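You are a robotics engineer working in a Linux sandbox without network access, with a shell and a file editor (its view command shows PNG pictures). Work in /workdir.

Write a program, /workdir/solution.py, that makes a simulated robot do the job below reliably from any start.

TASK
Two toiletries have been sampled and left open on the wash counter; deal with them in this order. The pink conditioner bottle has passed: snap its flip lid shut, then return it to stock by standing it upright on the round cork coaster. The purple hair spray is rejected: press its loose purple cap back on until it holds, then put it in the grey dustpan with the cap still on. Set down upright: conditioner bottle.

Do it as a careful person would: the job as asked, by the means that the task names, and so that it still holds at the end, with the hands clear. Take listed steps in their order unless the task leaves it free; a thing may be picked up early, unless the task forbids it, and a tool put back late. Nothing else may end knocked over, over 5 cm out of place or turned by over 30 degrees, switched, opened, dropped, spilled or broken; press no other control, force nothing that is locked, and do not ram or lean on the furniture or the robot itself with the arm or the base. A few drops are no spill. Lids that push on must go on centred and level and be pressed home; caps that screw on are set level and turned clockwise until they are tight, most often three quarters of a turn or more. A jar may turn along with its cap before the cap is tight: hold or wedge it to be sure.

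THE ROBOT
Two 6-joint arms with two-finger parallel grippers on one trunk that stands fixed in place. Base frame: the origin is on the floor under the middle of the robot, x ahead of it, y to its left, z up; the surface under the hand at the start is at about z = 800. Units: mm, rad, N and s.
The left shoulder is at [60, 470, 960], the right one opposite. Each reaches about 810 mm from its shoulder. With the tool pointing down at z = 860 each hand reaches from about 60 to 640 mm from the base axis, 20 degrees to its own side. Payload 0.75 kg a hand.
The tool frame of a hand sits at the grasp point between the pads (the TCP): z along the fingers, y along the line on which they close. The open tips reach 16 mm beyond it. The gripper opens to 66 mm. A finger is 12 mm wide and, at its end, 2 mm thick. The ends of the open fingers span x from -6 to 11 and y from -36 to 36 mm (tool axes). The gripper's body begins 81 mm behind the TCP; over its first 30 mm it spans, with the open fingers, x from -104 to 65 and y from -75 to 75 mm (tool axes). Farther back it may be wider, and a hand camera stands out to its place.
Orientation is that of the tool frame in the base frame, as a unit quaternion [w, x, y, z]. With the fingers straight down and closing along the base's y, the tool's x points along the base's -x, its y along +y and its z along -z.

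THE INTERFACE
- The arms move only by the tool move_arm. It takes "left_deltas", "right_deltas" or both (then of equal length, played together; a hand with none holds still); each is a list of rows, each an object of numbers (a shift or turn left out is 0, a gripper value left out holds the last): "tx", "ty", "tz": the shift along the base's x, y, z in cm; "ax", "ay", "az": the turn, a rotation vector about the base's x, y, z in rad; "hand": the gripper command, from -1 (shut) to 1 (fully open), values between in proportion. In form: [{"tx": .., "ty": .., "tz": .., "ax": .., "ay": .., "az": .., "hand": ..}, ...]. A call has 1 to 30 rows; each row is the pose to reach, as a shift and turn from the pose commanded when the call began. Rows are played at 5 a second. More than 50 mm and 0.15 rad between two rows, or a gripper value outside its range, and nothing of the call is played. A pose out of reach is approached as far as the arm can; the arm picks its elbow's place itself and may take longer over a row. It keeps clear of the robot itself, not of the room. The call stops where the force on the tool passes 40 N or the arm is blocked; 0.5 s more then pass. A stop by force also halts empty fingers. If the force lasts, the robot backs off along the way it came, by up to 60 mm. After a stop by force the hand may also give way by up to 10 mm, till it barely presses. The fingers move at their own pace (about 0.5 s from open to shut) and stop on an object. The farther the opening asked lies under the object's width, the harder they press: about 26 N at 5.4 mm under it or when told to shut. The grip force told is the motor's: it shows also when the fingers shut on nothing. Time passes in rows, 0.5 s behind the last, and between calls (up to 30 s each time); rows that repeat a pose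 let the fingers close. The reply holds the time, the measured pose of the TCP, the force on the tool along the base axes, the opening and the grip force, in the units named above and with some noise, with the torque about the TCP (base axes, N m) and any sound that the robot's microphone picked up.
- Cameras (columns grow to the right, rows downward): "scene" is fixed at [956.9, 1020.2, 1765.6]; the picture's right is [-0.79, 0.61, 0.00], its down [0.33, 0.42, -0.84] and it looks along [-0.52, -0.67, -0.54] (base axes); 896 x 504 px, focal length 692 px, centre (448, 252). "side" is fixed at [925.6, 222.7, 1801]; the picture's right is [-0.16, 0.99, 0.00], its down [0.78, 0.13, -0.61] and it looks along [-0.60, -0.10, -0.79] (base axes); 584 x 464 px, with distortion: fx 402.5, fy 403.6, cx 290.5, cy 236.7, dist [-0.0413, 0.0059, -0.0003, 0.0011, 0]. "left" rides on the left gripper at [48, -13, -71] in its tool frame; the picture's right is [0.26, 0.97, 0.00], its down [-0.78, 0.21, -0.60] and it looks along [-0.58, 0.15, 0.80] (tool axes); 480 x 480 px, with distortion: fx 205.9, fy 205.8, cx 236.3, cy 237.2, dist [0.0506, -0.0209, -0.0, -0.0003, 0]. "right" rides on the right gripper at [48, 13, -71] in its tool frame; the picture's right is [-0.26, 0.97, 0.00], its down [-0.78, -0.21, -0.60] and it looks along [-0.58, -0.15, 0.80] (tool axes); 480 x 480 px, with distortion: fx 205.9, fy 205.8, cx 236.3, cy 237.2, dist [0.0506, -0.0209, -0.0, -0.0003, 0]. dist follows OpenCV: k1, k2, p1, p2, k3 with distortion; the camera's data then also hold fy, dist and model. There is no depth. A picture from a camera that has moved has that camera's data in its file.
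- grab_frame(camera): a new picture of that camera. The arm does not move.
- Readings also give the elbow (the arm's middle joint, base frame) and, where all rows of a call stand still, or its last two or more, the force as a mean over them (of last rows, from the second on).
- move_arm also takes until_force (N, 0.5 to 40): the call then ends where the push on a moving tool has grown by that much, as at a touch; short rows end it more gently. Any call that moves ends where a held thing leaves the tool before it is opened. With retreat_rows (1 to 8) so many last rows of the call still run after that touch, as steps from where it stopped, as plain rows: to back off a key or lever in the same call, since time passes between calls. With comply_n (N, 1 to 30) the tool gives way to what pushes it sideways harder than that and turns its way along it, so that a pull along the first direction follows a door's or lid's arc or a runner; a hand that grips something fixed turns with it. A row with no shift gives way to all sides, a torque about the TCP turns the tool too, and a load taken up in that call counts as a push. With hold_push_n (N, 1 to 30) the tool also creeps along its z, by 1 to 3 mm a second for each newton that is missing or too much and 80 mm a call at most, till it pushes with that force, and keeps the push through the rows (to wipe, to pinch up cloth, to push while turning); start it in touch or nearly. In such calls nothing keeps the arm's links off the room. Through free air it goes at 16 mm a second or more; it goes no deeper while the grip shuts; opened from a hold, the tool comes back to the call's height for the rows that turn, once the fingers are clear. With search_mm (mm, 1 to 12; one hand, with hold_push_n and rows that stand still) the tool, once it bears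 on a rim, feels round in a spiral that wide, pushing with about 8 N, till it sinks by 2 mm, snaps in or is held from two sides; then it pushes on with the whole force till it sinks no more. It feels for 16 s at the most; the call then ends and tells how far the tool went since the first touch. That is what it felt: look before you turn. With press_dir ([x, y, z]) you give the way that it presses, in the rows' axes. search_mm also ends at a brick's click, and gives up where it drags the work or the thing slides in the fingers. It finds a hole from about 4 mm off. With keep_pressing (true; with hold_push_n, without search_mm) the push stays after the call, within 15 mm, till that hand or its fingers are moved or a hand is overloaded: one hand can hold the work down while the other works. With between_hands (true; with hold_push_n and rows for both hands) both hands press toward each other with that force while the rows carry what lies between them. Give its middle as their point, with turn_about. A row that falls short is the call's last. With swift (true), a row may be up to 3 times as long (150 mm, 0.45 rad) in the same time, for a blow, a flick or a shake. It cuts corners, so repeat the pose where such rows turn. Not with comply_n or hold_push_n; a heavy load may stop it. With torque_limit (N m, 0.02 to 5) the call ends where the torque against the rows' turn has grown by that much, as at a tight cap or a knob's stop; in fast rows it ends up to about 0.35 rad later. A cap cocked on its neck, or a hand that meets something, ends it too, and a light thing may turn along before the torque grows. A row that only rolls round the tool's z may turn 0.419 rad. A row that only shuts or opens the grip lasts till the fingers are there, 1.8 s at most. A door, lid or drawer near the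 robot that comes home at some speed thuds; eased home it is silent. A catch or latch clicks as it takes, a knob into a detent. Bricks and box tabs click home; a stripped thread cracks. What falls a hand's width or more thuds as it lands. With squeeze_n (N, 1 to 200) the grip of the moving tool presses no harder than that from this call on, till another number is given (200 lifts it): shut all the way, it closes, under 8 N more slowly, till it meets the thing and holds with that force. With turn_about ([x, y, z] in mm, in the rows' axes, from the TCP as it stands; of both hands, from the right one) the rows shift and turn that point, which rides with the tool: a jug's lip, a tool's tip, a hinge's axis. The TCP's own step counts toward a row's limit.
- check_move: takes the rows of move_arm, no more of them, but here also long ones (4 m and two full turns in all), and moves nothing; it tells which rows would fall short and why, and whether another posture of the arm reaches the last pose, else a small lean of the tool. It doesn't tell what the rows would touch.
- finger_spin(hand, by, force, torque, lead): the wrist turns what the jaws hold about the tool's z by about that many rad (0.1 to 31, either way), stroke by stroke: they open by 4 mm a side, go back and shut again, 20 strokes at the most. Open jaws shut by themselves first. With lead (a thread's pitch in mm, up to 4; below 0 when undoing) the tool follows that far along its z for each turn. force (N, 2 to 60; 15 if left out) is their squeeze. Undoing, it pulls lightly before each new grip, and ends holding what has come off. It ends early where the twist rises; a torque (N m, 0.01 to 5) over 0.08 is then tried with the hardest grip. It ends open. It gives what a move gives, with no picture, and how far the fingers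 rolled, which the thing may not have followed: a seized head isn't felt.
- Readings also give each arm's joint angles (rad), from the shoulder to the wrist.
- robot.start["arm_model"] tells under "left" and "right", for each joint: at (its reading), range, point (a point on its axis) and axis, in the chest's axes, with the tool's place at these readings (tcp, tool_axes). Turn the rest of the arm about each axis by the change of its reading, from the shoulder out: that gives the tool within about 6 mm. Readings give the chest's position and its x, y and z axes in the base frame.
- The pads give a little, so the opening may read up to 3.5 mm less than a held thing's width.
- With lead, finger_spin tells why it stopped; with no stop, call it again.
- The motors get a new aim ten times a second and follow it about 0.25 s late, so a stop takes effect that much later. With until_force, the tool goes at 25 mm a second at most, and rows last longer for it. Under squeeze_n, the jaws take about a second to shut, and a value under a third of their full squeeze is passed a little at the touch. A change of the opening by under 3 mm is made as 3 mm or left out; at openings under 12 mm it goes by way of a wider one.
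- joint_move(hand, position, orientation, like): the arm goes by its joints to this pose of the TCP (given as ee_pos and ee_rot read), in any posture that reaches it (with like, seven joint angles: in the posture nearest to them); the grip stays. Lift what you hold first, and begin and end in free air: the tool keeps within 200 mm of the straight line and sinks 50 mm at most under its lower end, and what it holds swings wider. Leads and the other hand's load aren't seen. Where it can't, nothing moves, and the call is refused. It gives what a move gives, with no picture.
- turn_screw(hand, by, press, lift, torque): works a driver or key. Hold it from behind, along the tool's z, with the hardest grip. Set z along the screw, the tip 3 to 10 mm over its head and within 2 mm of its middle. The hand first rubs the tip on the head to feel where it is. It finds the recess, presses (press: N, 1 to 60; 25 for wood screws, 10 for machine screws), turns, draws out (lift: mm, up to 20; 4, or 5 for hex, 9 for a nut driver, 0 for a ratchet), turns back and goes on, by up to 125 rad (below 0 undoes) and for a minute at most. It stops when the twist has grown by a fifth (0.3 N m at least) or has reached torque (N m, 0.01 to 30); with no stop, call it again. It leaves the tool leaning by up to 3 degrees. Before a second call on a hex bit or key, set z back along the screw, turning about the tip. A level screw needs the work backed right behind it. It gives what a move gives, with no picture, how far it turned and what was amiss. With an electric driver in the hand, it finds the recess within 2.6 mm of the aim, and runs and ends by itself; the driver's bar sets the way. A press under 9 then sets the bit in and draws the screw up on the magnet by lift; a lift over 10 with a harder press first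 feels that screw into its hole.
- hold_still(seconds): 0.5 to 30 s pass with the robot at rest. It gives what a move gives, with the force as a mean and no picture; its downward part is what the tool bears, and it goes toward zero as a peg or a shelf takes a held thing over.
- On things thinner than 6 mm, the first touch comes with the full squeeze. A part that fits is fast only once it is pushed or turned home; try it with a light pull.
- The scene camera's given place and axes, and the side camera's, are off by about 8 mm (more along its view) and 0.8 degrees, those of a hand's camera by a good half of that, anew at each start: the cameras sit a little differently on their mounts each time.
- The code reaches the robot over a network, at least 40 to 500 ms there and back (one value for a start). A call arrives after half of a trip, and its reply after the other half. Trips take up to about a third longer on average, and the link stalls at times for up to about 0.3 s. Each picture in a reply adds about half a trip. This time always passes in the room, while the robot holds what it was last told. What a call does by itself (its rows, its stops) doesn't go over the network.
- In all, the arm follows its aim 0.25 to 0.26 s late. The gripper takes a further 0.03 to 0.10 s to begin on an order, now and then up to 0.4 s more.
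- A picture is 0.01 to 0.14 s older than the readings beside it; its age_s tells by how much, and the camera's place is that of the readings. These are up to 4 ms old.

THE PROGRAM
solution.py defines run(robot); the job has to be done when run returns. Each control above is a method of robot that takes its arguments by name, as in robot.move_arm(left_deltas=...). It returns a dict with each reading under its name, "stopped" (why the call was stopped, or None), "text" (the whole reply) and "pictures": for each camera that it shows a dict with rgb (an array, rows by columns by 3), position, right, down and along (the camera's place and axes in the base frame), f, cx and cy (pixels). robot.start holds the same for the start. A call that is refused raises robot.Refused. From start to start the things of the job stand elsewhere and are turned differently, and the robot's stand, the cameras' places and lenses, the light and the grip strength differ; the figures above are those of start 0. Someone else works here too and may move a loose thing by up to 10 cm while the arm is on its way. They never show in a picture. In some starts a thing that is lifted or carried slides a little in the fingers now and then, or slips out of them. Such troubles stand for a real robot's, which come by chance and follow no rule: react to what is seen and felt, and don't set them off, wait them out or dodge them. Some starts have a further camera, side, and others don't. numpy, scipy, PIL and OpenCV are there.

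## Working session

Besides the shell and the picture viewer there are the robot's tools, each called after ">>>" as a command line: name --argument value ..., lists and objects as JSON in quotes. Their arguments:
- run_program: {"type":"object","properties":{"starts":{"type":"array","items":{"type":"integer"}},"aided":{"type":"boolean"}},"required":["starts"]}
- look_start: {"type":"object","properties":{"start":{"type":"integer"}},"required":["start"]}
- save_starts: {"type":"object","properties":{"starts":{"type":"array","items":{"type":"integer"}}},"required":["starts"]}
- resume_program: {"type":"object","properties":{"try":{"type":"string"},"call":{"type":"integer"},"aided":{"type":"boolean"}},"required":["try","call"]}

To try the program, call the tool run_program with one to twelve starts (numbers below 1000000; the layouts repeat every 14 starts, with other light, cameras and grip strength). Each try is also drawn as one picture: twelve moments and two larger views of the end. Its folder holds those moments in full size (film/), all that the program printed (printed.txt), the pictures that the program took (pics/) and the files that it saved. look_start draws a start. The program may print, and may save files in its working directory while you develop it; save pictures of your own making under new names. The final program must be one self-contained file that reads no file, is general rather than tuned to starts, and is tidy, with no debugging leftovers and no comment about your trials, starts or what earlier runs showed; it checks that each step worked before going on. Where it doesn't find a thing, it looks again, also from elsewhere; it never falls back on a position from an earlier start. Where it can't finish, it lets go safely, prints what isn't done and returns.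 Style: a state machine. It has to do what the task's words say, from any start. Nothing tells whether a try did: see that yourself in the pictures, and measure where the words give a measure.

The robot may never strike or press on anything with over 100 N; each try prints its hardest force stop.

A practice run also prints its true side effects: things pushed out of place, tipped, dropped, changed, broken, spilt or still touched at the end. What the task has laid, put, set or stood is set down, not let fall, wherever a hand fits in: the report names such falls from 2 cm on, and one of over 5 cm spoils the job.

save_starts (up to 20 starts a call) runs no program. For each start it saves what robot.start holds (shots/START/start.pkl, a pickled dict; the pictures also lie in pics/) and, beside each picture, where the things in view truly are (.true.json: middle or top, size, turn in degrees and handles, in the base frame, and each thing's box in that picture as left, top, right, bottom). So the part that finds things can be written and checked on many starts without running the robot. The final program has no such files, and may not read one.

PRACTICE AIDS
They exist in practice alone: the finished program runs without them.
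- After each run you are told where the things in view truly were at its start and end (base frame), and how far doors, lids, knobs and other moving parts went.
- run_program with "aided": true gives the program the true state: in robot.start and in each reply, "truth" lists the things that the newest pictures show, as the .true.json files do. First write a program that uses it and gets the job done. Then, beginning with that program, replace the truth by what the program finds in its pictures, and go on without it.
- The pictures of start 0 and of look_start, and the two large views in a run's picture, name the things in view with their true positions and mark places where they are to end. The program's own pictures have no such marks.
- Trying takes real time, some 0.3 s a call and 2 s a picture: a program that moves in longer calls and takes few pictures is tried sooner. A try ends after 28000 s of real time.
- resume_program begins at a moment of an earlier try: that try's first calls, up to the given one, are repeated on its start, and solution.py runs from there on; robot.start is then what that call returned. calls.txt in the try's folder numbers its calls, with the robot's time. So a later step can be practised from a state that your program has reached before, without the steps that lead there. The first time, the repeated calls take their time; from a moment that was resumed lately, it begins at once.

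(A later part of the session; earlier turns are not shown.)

View /workdir/dev/s.png

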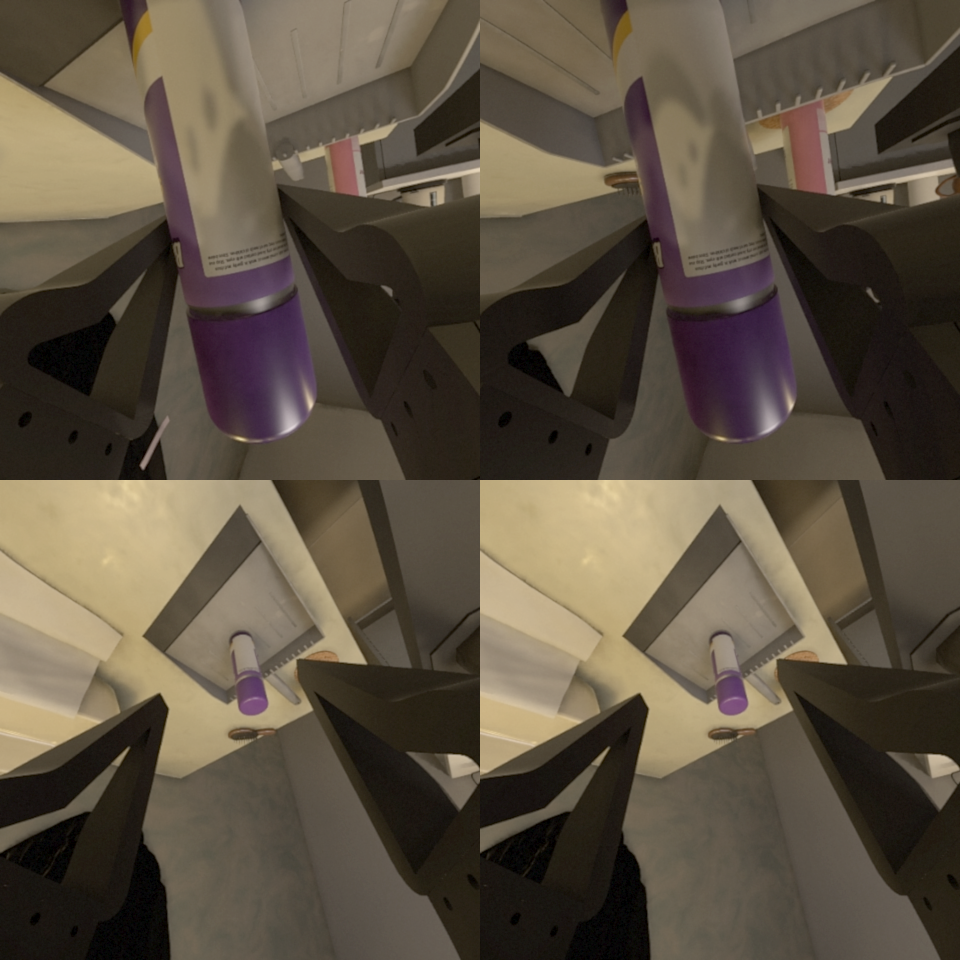

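>>> run_program --starts '[200016,200017,311117,422224,533339,644441,755552,866663,977774,123457,345679,567891]'

```text
start 200016: the program ran to its end; ended at 193 s after 162 calls; force stops 0; side effects: none; picture: runs/030_start200016/film.png
truly, at the start (base frame, mm): conditioner bottle flip lid middle [515.0, 170.0, 1012.0], turned to 120.0 degrees (shut 0.0, open 150.0); conditioner bottle middle [480.0, 170.0, 897.0], turned -90.0 degrees; coaster middle [300.0, 220.0, 803.0], turned -90.0 degrees; hair spray can middle [377.0, -263.0, 877.0], turned 76.0 degrees; dustpan top [370.0, 30.0, 805.0], turned -90.0 degrees; lid middle [290.0, -180.0, 821.0], turned -90.0 degrees; dustpan middle [370.0, 68.0, 832.0], turned -90.0 degrees
truly, at the end (base frame, mm): conditioner bottle flip lid middle [305.0, 217.0, 1006.0], turned to -0.0 degrees (shut 0.0, open 150.0); conditioner bottle middle [306.0, 217.0, 903.0], turned -88.0 degrees; coaster middle [301.0, 219.0, 803.0], turned -90.0 degrees; hair spray can middle [387.0, 24.0, 881.0], turned 112.0 degrees; dustpan top [370.0, 30.0, 805.0], turned -90.0 degrees; lid middle [387.0, 25.0, 948.0], turned -21.0 degrees; dustpan middle [370.0, 68.0, 832.0], turned -90.0 degrees
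truly, parts that move: conditioner bottle flip lid turns from 0 (shut) to 150 (open) degrees: 120 at the start, -0 to 124.4 on the way, -0 at the end; top left vanity drawer slides from 0 (shut) to 465 (open) mm: 0 at the start, 0 to 0 on the way, 0 at the end; second left vanity drawer slides from 0 (shut) to 465 (open) mm: 0 at the start, 0 to 0 on the way, 0 at the end
inspect_bottle
tip_lid
snap_lid
inspect_bottle
take_bottle
stand_bottle
inspect_bottle
inspect_spray
take_cap
fit_cap
press_cap
inspect_spray
take_can
bin_can
inspect_spray
All done.

start 200017: the program ran to its end; ended at 181 s after 164 calls; force stops 0; side effects: none; picture: runs/030_start200017/film.png
truly, at the start (base frame, mm): conditioner bottle flip lid middle [515.0, 120.0, 1012.0], turned to 120.0 degrees (shut 0.0, open 150.0); conditioner bottle middle [480.0, 120.0, 897.0], turned -90.0 degrees; coaster middle [300.0, 170.0, 803.0], turned -90.0 degrees; hair spray can middle [352.0, -313.0, 877.0], turned -155.0 degrees; dustpan top [370.0, -20.0, 805.0], turned -90.0 degrees; lid middle [290.0, -230.0, 821.0], turned -90.0 degrees; dustpan middle [370.0, 18.0, 832.0], turned -90.0 degrees
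truly, at the end (base frame, mm): conditioner bottle flip lid middle [304.0, 170.0, 1006.0], turned to -0.0 degrees (shut 0.0, open 150.0); conditioner bottle middle [305.0, 170.0, 903.0], turned -89.0 degrees; coaster middle [300.0, 169.0, 803.0], turned -90.0 degrees; hair spray can middle [383.0, -15.0, 881.0], turned -127.0 degrees; dustpan top [370.0, -20.0, 805.0], turned -90.0 degrees; lid middle [383.0, -15.0, 948.0], turned -42.0 degrees; dustpan middle [370.0, 18.0, 832.0], turned -90.0 degrees
truly, parts that move: conditioner bottle flip lid turns from 0 (shut) to 150 (open) degrees: 120 at the start, -0 to 120.2 on the way, -0 at the end; top left vanity drawer slides from 0 (shut) to 465 (open) mm: 0 at the start, 0 to 0 on the way, 0 at the end; second left vanity drawer slides from 0 (shut) to 465 (open) mm: 0 at the start, 0 to 0 on the way, 0 at the end
inspect_bottle
tip_lid
snap_lid
inspect_bottle
take_bottle
stand_bottle
inspect_bottle
inspect_spray
take_cap
fit_cap
press_cap
inspect_spray
take_can
bin_can
inspect_spray
All done.

start 311117: the program ran to its end; ended at 238 s after 191 calls; force stops 0; side effects: none; picture: runs/030_start311117/film.png
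truly, at the start (base frame, mm): conditioner bottle flip lid middle [565.0, 120.0, 1012.0], turned to 120.0 degrees (shut 0.0, open 150.0); conditioner bottle middle [530.0, 120.0, 897.0], turned -90.0 degrees; coaster middle [350.0, 170.0, 803.0], turned -90.0 degrees; hair spray can middle [479.0, -303.0, 877.0], turned 177.0 degrees; dustpan top [420.0, -20.0, 805.0], turned -90.0 degrees; lid middle [340.0, -230.0, 821.0], turned -90.0 degrees; dustpan middle [420.0, 18.0, 832.0], turned -90.0 degrees
truly, at the end (base frame, mm): conditioner bottle flip lid middle [343.0, 170.0, 1006.0], turned to -0.0 degrees (shut 0.0, open 150.0); conditioner bottle middle [344.0, 170.0, 903.0], turned -91.0 degrees; coaster middle [350.0, 170.0, 803.0], turned -90.0 degrees; hair spray can middle [433.0, -16.0, 881.0], turned -162.0 degrees; dustpan top [420.0, -20.0, 805.0], turned -90.0 degrees; lid middle [433.0, -15.0, 948.0], turned -98.0 degrees; dustpan middle [420.0, 18.0, 832.0], turned -90.0 degrees
truly, parts that move: conditioner bottle flip lid turns from 0 (shut) to 150 (open) degrees: 120 at the start, -0 to 120.1 on the way, -0 at the end; top left vanity drawer slides from 0 (shut) to 465 (open) mm: 0 at the start, 0 to 0 on the way, 0 at the end; second left vanity drawer slides from 0 (shut) to 465 (open) mm: 0 at the start, 0 to 0 on the way, 0 at the end; pop-up plug slides from 0 (shut) to 11 (open) mm: -0 at the start, -0 to -0 on the way, -0 at the end
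inspect_bottle
tip_lid
snap_lid
inspect_bottle
take_bottle
stand_bottle
inspect_bottle
inspect_spray
take_cap
fit_cap
press_cap
inspect_spray
take_can
bin_can
setback: the load has slid in the fingers
inspect_spray
take_can
bin_can
inspect_spray
All done.

start 422224: the program ran to its end; ended at 193 s after 170 calls; force stops 0; side effects: none; picture: runs/030_start422224/film.png
truly, at the start (base frame, mm): conditioner bottle flip lid middle [515.0, 170.0, 1012.0], turned to 120.0 degrees (shut 0.0, open 150.0); conditioner bottle middle [480.0, 170.0, 897.0], turned -90.0 degrees; coaster middle [300.0, 220.0, 803.0], turned -90.0 degrees; hair spray can middle [377.0, -263.0, 877.0], turned 76.0 degrees; dustpan top [370.0, 30.0, 805.0], turned -90.0 degrees; lid middle [290.0, -180.0, 821.0], turned -90.0 degrees; dustpan middle [370.0, 68.0, 832.0], turned -90.0 degrees; hairbrush middle [576.0, 313.0, 820.0], turned -42.0 degrees
truly, at the end (base frame, mm): conditioner bottle flip lid middle [303.0, 216.0, 1006.0], turned to -0.0 degrees (shut 0.0, open 150.0); conditioner bottle middle [303.0, 216.0, 903.0], turned -89.0 degrees; coaster middle [301.0, 220.0, 803.0], turned -90.0 degrees; hair spray can middle [391.0, 27.0, 881.0], turned 112.0 degrees; dustpan top [370.0, 30.0, 805.0], turned -90.0 degrees; lid middle [391.0, 28.0, 948.0], turned -22.0 degrees; dustpan middle [370.0, 68.0, 832.0], turned -90.0 degrees; hairbrush middle [576.0, 313.0, 820.0], turned -42.0 degrees
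truly, parts that move: conditioner bottle flip lid turns from 0 (shut) to 150 (open) degrees: 120 at the start, -0 to 120 on the way, -0 at the end; top left vanity drawer slides from 0 (shut) to 465 (open) mm: 0 at the start, 0 to 0 on the way, 0 at the end; second left vanity drawer slides from 0 (shut) to 465 (open) mm: 0 at the start, 0 to 0 on the way, 0 at the end
inspect_bottle
tip_lid
snap_lid
inspect_bottle
take_bottle
stand_bottle
inspect_bottle
inspect_spray
take_cap
fit_cap
press_cap
inspect_spray
take_can
bin_can
inspect_spray
All done.

start 533339: the program ran to its end; ended at 186 s after 166 calls; force stops 0; side effects: none; picture: runs/030_start533339/film.png
truly, at the start (base frame, mm): conditioner bottle flip lid middle [565.0, 120.0, 1012.0], turned to 120.0 degrees (shut 0.0, open 150.0); conditioner bottle middle [530.0, 120.0, 897.0], turned -90.0 degrees; coaster middle [350.0, 170.0, 803.0], turned -90.0 degrees; hair spray can middle [479.0, -303.0, 877.0], turned 177.0 degrees; dustpan top [420.0, -20.0, 805.0], turned -90.0 degrees; lid middle [340.0, -230.0, 821.0], turned -90.0 degrees; dustpan middle [420.0, 18.0, 832.0], turned -90.0 degrees
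truly, at the end (base frame, mm): conditioner bottle flip lid middle [345.0, 169.0, 1006.0], turned to -0.0 degrees (shut 0.0, open 150.0); conditioner bottle middle [345.0, 169.0, 903.0], turned -91.0 degrees; coaster middle [350.0, 170.0, 803.0], turned -90.0 degrees; hair spray can middle [414.0, -8.0, 881.0], turned -143.0 degrees; dustpan top [420.0, -20.0, 805.0], turned -90.0 degrees; lid middle [414.0, -7.0, 948.0], turned -81.0 degrees; dustpan middle [420.0, 18.0, 832.0], turned -90.0 degrees
truly, parts that move: conditioner bottle flip lid turns from 0 (shut) to 150 (open) degrees: 120 at the start, -0 to 120 on the way, -0 at the end; top left vanity drawer slides from 0 (shut) to 465 (open) mm: 0 at the start, 0 to 0 on the way, 0 at the end; second left vanity drawer slides from 0 (shut) to 465 (open) mm: 0 at the start, 0 to 0 on the way, 0 at the end; pop-up plug slides from 0 (shut) to 11 (open) mm: -0 at the start, -0 to -0 on the way, -0 at the end
inspect_bottle
tip_lid
snap_lid
inspect_bottle
take_bottle
stand_bottle
inspect_bottle
inspect_spray
take_cap
fit_cap
press_cap
inspect_spray
take_can
bin_can
inspect_spray
All done.

start 644441: the program ran to its end; ended at 258 s after 175 calls; force stops 0; side effects: none; picture: runs/030_start644441/film.png
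truly, at the start (base frame, mm): conditioner bottle flip lid middle [515.0, 120.0, 1012.0], turned to 120.0 degrees (shut 0.0, open 150.0); conditioner bottle middle [480.0, 120.0, 897.0], turned -90.0 degrees; coaster middle [300.0, 170.0, 803.0], turned -90.0 degrees; hair spray can middle [369.0, -343.0, 877.0], turned -137.0 degrees; dustpan top [370.0, -20.0, 805.0], turned -90.0 degrees; lid middle [290.0, -230.0, 821.0], turned -90.0 degrees; dustpan middle [370.0, 18.0, 832.0], turned -90.0 degrees
truly, at the end (base frame, mm): conditioner bottle flip lid middle [299.0, 167.0, 1006.0], turned to -0.0 degrees (shut 0.0, open 150.0); conditioner bottle middle [300.0, 167.0, 903.0], turned -89.0 degrees; coaster middle [301.0, 170.0, 803.0], turned -90.0 degrees; hair spray can middle [386.0, -12.0, 881.0], turned -102.0 degrees; dustpan top [370.0, -20.0, 805.0], turned -90.0 degrees; lid middle [386.0, -12.0, 948.0], turned -57.0 degrees; dustpan middle [370.0, 18.0, 832.0], turned -90.0 degrees
truly, parts that move: conditioner bottle flip lid turns from 0 (shut) to 150 (open) degrees: 120 at the start, -0 to 125.5 on the way, -0 at the end; top left vanity drawer slides from 0 (shut) to 465 (open) mm: 0 at the start, 0 to 0 on the way, 0 at the end; second left vanity drawer slides from 0 (shut) to 465 (open) mm: 0 at the start, 0 to 0 on the way, 0 at the end
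inspect_bottle
tip_lid
setback: the left arm stopped: stopped in row 4 (left hand): the held thing left the tool; the commanded pose is now the measured one
inspect_bottle
tip_lid
snap_lid
inspect_bottle
take_bottle
stand_bottle
inspect_bottle
inspect_spray
take_cap
fit_cap
press_cap
inspect_spray
take_can
bin_can
inspect_spray
All done.

start 755552: the program ran to its end; ended at 315 s after 210 calls; force stops 0; side effects: none; picture: runs/030_start755552/film.png
truly, at the start (base frame, mm): conditioner bottle flip lid middle [565.0, 70.0, 1012.0], turned to 120.0 degrees (shut 0.0, open 150.0); conditioner bottle middle [530.0, 70.0, 897.0], turned -90.0 degrees; coaster middle [350.0, 120.0, 803.0], turned -90.0 degrees; hair spray can middle [437.0, -367.0, 877.0], turned -88.0 degrees; dustpan top [420.0, -70.0, 805.0], turned -90.0 degrees; lid middle [340.0, -280.0, 821.0], turned -90.0 degrees; dustpan middle [420.0, -32.0, 832.0], turned -90.0 degrees
truly, at the end (base frame, mm): conditioner bottle flip lid middle [352.0, 113.0, 1006.0], turned to -0.0 degrees (shut 0.0, open 150.0); conditioner bottle middle [353.0, 113.0, 903.0], turned -87.0 degrees; coaster middle [350.0, 120.0, 803.0], turned -90.0 degrees; hair spray can middle [425.0, -74.0, 881.0], turned -56.0 degrees; dustpan top [420.0, -70.0, 805.0], turned -90.0 degrees; lid middle [425.0, -74.0, 948.0], turned -60.0 degrees; dustpan middle [420.0, -32.0, 832.0], turned -90.0 degrees
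truly, parts that move: conditioner bottle flip lid turns from 0 (shut) to 150 (open) degrees: 120 at the start, -0 to 120 on the way, -0 at the end; top left vanity drawer slides from 0 (shut) to 465 (open) mm: 0 at the start, 0 to 0 on the way, 0 at the end; second left vanity drawer slides from 0 (shut) to 465 (open) mm: 0 at the start, 0 to 0 on the way, 0 at the end
inspect_bottle
tip_lid
snap_lid
inspect_bottle
take_bottle
stand_bottle
inspect_bottle
inspect_spray
take_cap
fit_cap
press_cap
inspect_spray
take_can
bin_can
setback: the load has slid in the fingers
inspect_spray
take_can
bin_can
inspect_spray
All done.

start 866663: the program ran to its end; ended at 184 s after 164 calls; force stops 0; side effects: none; picture: runs/030_start866663/film.png
truly, at the start (base frame, mm): conditioner bottle flip lid middle [515.0, 120.0, 1012.0], turned to 120.0 degrees (shut 0.0, open 150.0); conditioner bottle middle [480.0, 120.0, 897.0], turned -90.0 degrees; coaster middle [300.0, 170.0, 803.0], turned -90.0 degrees; hair spray can middle [369.0, -343.0, 877.0], turned -137.0 degrees; dustpan top [370.0, -20.0, 805.0], turned -90.0 degrees; lid middle [290.0, -230.0, 821.0], turned -90.0 degrees; dustpan middle [370.0, 18.0, 832.0], turned -90.0 degrees
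truly, at the end (base frame, mm): conditioner bottle flip lid middle [302.0, 166.0, 1006.0], turned to -0.0 degrees (shut 0.0, open 150.0); conditioner bottle middle [303.0, 166.0, 903.0], turned -90.0 degrees; coaster middle [300.0, 170.0, 803.0], turned -90.0 degrees; hair spray can middle [387.0, -17.0, 881.0], turned -101.0 degrees; dustpan top [370.0, -20.0, 805.0], turned -90.0 degrees; lid middle [387.0, -16.0, 948.0], turned -56.0 degrees; dustpan middle [370.0, 18.0, 832.0], turned -90.0 degrees
truly, parts that move: conditioner bottle flip lid turns from 0 (shut) to 150 (open) degrees: 120 at the start, -0 to 120 on the way, -0 at the end; top left vanity drawer slides from 0 (shut) to 465 (open) mm: 0 at the start, 0 to 0 on the way, 0 at the end; second left vanity drawer slides from 0 (shut) to 465 (open) mm: 0 at the start, 0 to 0 on the way, 0 at the end
inspect_bottle
tip_lid
snap_lid
inspect_bottle
take_bottle
stand_bottle
inspect_bottle
inspect_spray
take_cap
fit_cap
press_cap
inspect_spray
take_can
bin_can
inspect_spray
All done.

start 977774: the program ran to its end; ended at 226 s after 173 calls; force stops 0; side effects: none; picture: runs/030_start977774/film.png
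truly, at the start (base frame, mm): conditioner bottle flip lid middle [565.0, 70.0, 1012.0], turned to 120.0 degrees (shut 0.0, open 150.0); conditioner bottle middle [530.0, 70.0, 897.0], turned -90.0 degrees; coaster middle [350.0, 120.0, 803.0], turned -90.0 degrees; hair spray can middle [437.0, -367.0, 877.0], turned -88.0 degrees; dustpan top [420.0, -70.0, 805.0], turned -90.0 degrees; lid middle [340.0, -280.0, 821.0], turned -90.0 degrees; dustpan middle [420.0, -32.0, 832.0], turned -90.0 degrees
truly, at the end (base frame, mm): conditioner bottle flip lid middle [356.0, 106.0, 1006.0], turned to -0.0 degrees (shut 0.0, open 150.0); conditioner bottle middle [356.0, 106.0, 903.0], turned -89.0 degrees; coaster middle [351.0, 120.0, 803.0], turned -90.0 degrees; hair spray can middle [420.0, -66.0, 881.0], turned -44.0 degrees; dustpan top [420.0, -70.0, 805.0], turned -90.0 degrees; lid middle [420.0, -65.0, 948.0], turned -55.0 degrees; dustpan middle [420.0, -32.0, 832.0], turned -90.0 degrees
truly, parts that move: conditioner bottle flip lid turns from 0 (shut) to 150 (open) degrees: 120 at the start, -0 to 120.8 on the way, -0 at the end; top left vanity drawer slides from 0 (shut) to 465 (open) mm: 0 at the start, 0 to 0 on the way, 0 at the end; second left vanity drawer slides from 0 (shut) to 465 (open) mm: 0 at the start, 0 to 0 on the way, 0 at the end
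inspect_bottle
tip_lid
snap_lid
inspect_bottle
take_bottle
stand_bottle
inspect_bottle
inspect_spray
take_cap
fit_cap
press_cap
inspect_spray
take_can
bin_can
inspect_spray
All done.

start 123457: the program ran to its end; ended at 257 s after 178 calls; force stops 0; side effects: none; picture: runs/030_start123457/film.png
truly, at the start (base frame, mm): conditioner bottle flip lid middle [565.0, 70.0, 1012.0], turned to 120.0 degrees (shut 0.0, open 150.0); conditioner bottle middle [530.0, 70.0, 897.0], turned -90.0 degrees; coaster middle [350.0, 120.0, 803.0], turned -90.0 degrees; hair spray can middle [422.0, -358.0, 877.0], turned -20.0 degrees; dustpan top [420.0, -70.0, 805.0], turned -90.0 degrees; lid middle [340.0, -280.0, 821.0], turned -90.0 degrees; dustpan middle [420.0, -32.0, 832.0], turned -90.0 degrees
truly, at the end (base frame, mm): conditioner bottle flip lid middle [350.0, 120.0, 1006.0], turned to -0.0 degrees (shut 0.0, open 150.0); conditioner bottle middle [350.0, 120.0, 903.0], turned -88.0 degrees; coaster middle [351.0, 119.0, 803.0], turned -90.0 degrees; hair spray can middle [412.0, -62.0, 881.0], turned 21.0 degrees; dustpan top [420.0, -70.0, 805.0], turned -90.0 degrees; lid middle [412.0, -61.0, 948.0], turned -35.0 degrees; dustpan middle [420.0, -32.0, 832.0], turned -90.0 degrees
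truly, parts that move: conditioner bottle flip lid turns from 0 (shut) to 150 (open) degrees: 120 at the start, -0 to 120 on the way, -0 at the end; top left vanity drawer slides from 0 (shut) to 465 (open) mm: 0 at the start, 0 to 0 on the way, 0 at the end; second left vanity drawer slides from 0 (shut) to 465 (open) mm: 0 at the start, 0 to 0 on the way, 0 at the end
inspect_bottle
tip_lid
snap_lid
setback: the hand does not settle at the conditioner bottle
inspect_bottle
snap_lid
inspect_bottle
take_bottle
stand_bottle
inspect_bottle
inspect_spray
take_cap
fit_cap
press_cap
inspect_spray
take_can
bin_can
inspect_spray
All done.

start 345679: the program ran to its end; ended at 230 s after 170 calls; force stops 0; side effects: none; picture: runs/030_start345679/film.png
truly, at the start (base frame, mm): conditioner bottle flip lid middle [565.0, 70.0, 1012.0], turned to 120.0 degrees (shut 0.0, open 150.0); conditioner bottle middle [530.0, 70.0, 897.0], turned -90.0 degrees; coaster middle [350.0, 120.0, 803.0], turned -90.0 degrees; hair spray can middle [422.0, -358.0, 877.0], turned -20.0 degrees; dustpan top [420.0, -70.0, 805.0], turned -90.0 degrees; lid middle [340.0, -280.0, 821.0], turned -90.0 degrees; dustpan middle [420.0, -32.0, 832.0], turned -90.0 degrees
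truly, at the end (base frame, mm): conditioner bottle flip lid middle [354.0, 118.0, 1006.0], turned to -0.0 degrees (shut 0.0, open 150.0); conditioner bottle middle [355.0, 118.0, 903.0], turned -86.0 degrees; coaster middle [349.0, 120.0, 803.0], turned -90.0 degrees; hair spray can middle [419.0, -65.0, 881.0], turned 19.0 degrees; dustpan top [420.0, -70.0, 805.0], turned -90.0 degrees; lid middle [419.0, -64.0, 948.0], turned -48.0 degrees; dustpan middle [420.0, -32.0, 832.0], turned -90.0 degrees
truly, parts that move: conditioner bottle flip lid turns from 0 (shut) to 150 (open) degrees: 120 at the start, -0 to 121.6 on the way, -0 at the end; top left vanity drawer slides from 0 (shut) to 465 (open) mm: 0 at the start, 0 to 0 on the way, 0 at the end; second left vanity drawer slides from 0 (shut) to 465 (open) mm: 0 at the start, 0 to 0 on the way, 0 at the end
inspect_bottle
tip_lid
snap_lid
inspect_bottle
take_bottle
stand_bottle
inspect_bottle
inspect_spray
take_cap
fit_cap
press_cap
inspect_spray
take_can
bin_can
inspect_spray
All done.

start 567891: the program ran to its end; ended at 204 s after 167 calls; force stops 0; side effects: none; picture: runs/030_start567891/film.png
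truly, at the start (base frame, mm): conditioner bottle flip lid middle [565.0, 120.0, 1012.0], turned to 120.0 degrees (shut 0.0, open 150.0); conditioner bottle middle [530.0, 120.0, 897.0], turned -90.0 degrees; coaster middle [350.0, 170.0, 803.0], turned -90.0 degrees; hair spray can middle [479.0, -303.0, 877.0], turned 177.0 degrees; dustpan top [420.0, -20.0, 805.0], turned -90.0 degrees; lid middle [340.0, -230.0, 821.0], turned -90.0 degrees; dustpan middle [420.0, 18.0, 832.0], turned -90.0 degrees
truly, at the end (base frame, mm): conditioner bottle flip lid middle [347.0, 168.0, 1006.0], turned to -0.0 degrees (shut 0.0, open 150.0); conditioner bottle middle [347.0, 168.0, 903.0], turned -92.0 degrees; coaster middle [351.0, 170.0, 803.0], turned -90.0 degrees; hair spray can middle [414.0, -15.0, 881.0], turned -142.0 degrees; dustpan top [420.0, -20.0, 805.0], turned -90.0 degrees; lid middle [414.0, -14.0, 948.0], turned -85.0 degrees; dustpan middle [420.0, 18.0, 832.0], turned -90.0 degrees
truly, parts that move: conditioner bottle flip lid turns from 0 (shut) to 150 (open) degrees: 120 at the start, -0 to 122.6 on the way, -0 at the end; top left vanity drawer slides from 0 (shut) to 465 (open) mm: 0 at the start, 0 to 0 on the way, 0 at the end; second left vanity drawer slides from 0 (shut) to 465 (open) mm: 0 at the start, 0 to 0 on the way, 0 at the end; pop-up plug slides from 0 (shut) to 11 (open) mm: -0 at the start, -0 to -0 on the way, -0 at the end
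inspect_bottle
tip_lid
snap_lid
inspect_bottle
take_bottle
stand_bottle
inspect_bottle
inspect_spray
take_cap
fit_cap
press_cap
inspect_spray
take_can
bin_can
inspect_spray
All done.
```

```bash
cd /workdir; md5sum solution.py runs/030_start567891/solution.py runs/029_start200004/solution.py; for r in runs/019_*; do echo "$r: $(grep -E 'setback|Not done|All done' $r/printed.txt | sort | uniq -c | tr '\n' '|' | cut -c1-420)"; done; python3 - <<'EOF'
import cv2,glob,numpy as np
def pics(run): return sorted(glob.glob(f'runs/{run}/pics/*_left.png'),key=lambda f:int(f.split('/')[-1].split('_')[0]))
rows=[]
for run,sl in (('030_start644441',slice(3,9)),('030_start123457',slice(7,13))):
    ims=[]
    for f in pics(run)[sl]:
        im=cv2.resize(np.uint8(255*(cv2.imread(f)/255.)**.7),(300,300),interpolation=cv2.INTER_AREA)
        cv2.putText(im,run[9:]+' '+f.split('/')[-1][:3],(4,292),0,.6,(0,255,255),2); ims.append(im)
    rows.append(np.hstack(ims))
cv2.imwrite('dev/s.png',np.vstack(rows))
EOF
```

```text
cf077adb4a67a65ac2f642acf08bfbc2  solution.py
cf077adb4a67a65ac2f642acf08bfbc2  runs/030_start567891/solution.py
cf077adb4a67a65ac2f642acf08bfbc2  runs/029_start200004/solution.py
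runs/019_start2000:       1 All done.|
runs/019_start2001:       1 All done.|
runs/019_start2002:       1 Not done: shut the conditioner's lid; stand the conditioner on the coaster; cap the hair spray; put the hair spray in the dustpan|     11 setback: lost sight of the conditioner bottle|
runs/019_start2003:       1 All done.|
runs/019_start2004:       1 All done.|
runs/019_start2005:       1 All done.|
runs/019_start2006:       1 All done.|      1 setback: the conditioner bottle is not where it was in the fingers|
```

View /workdir/dev/s.png

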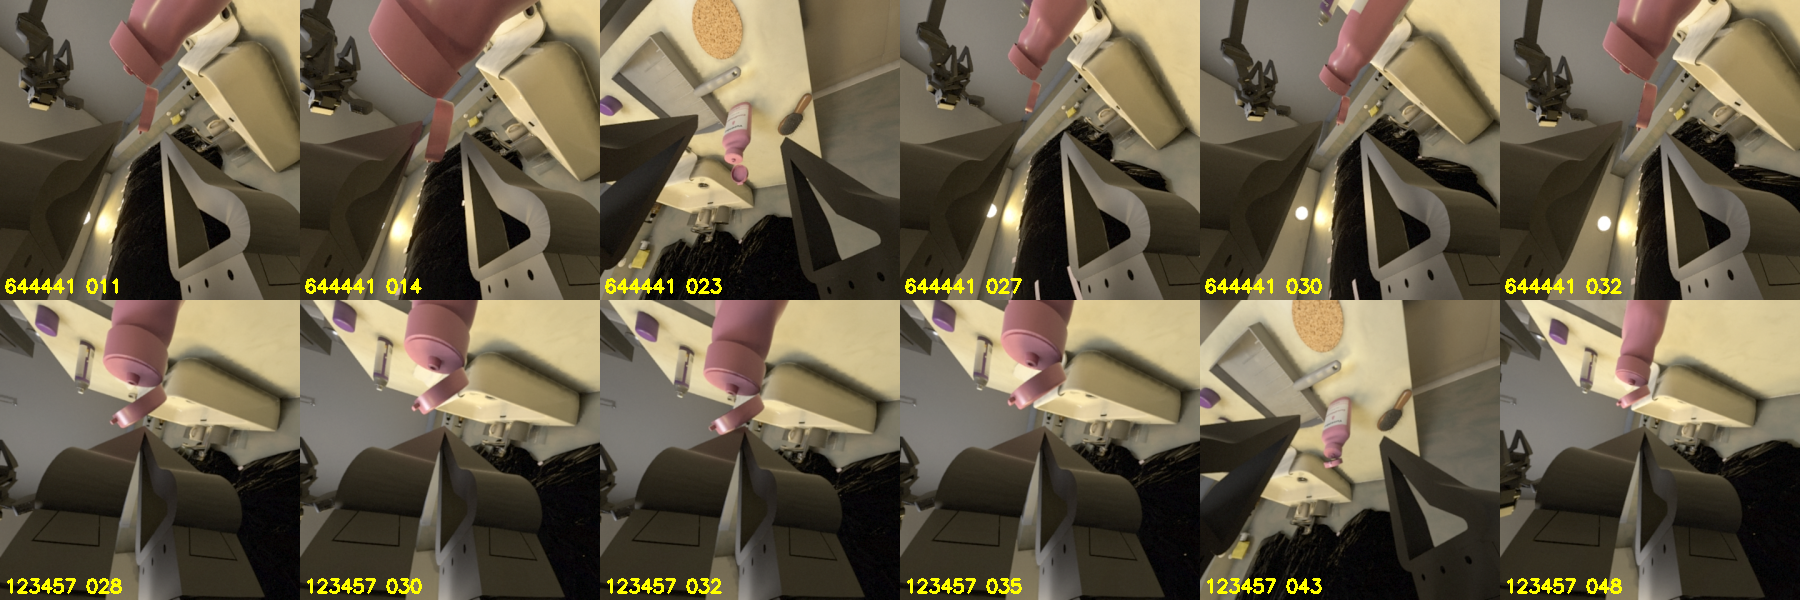

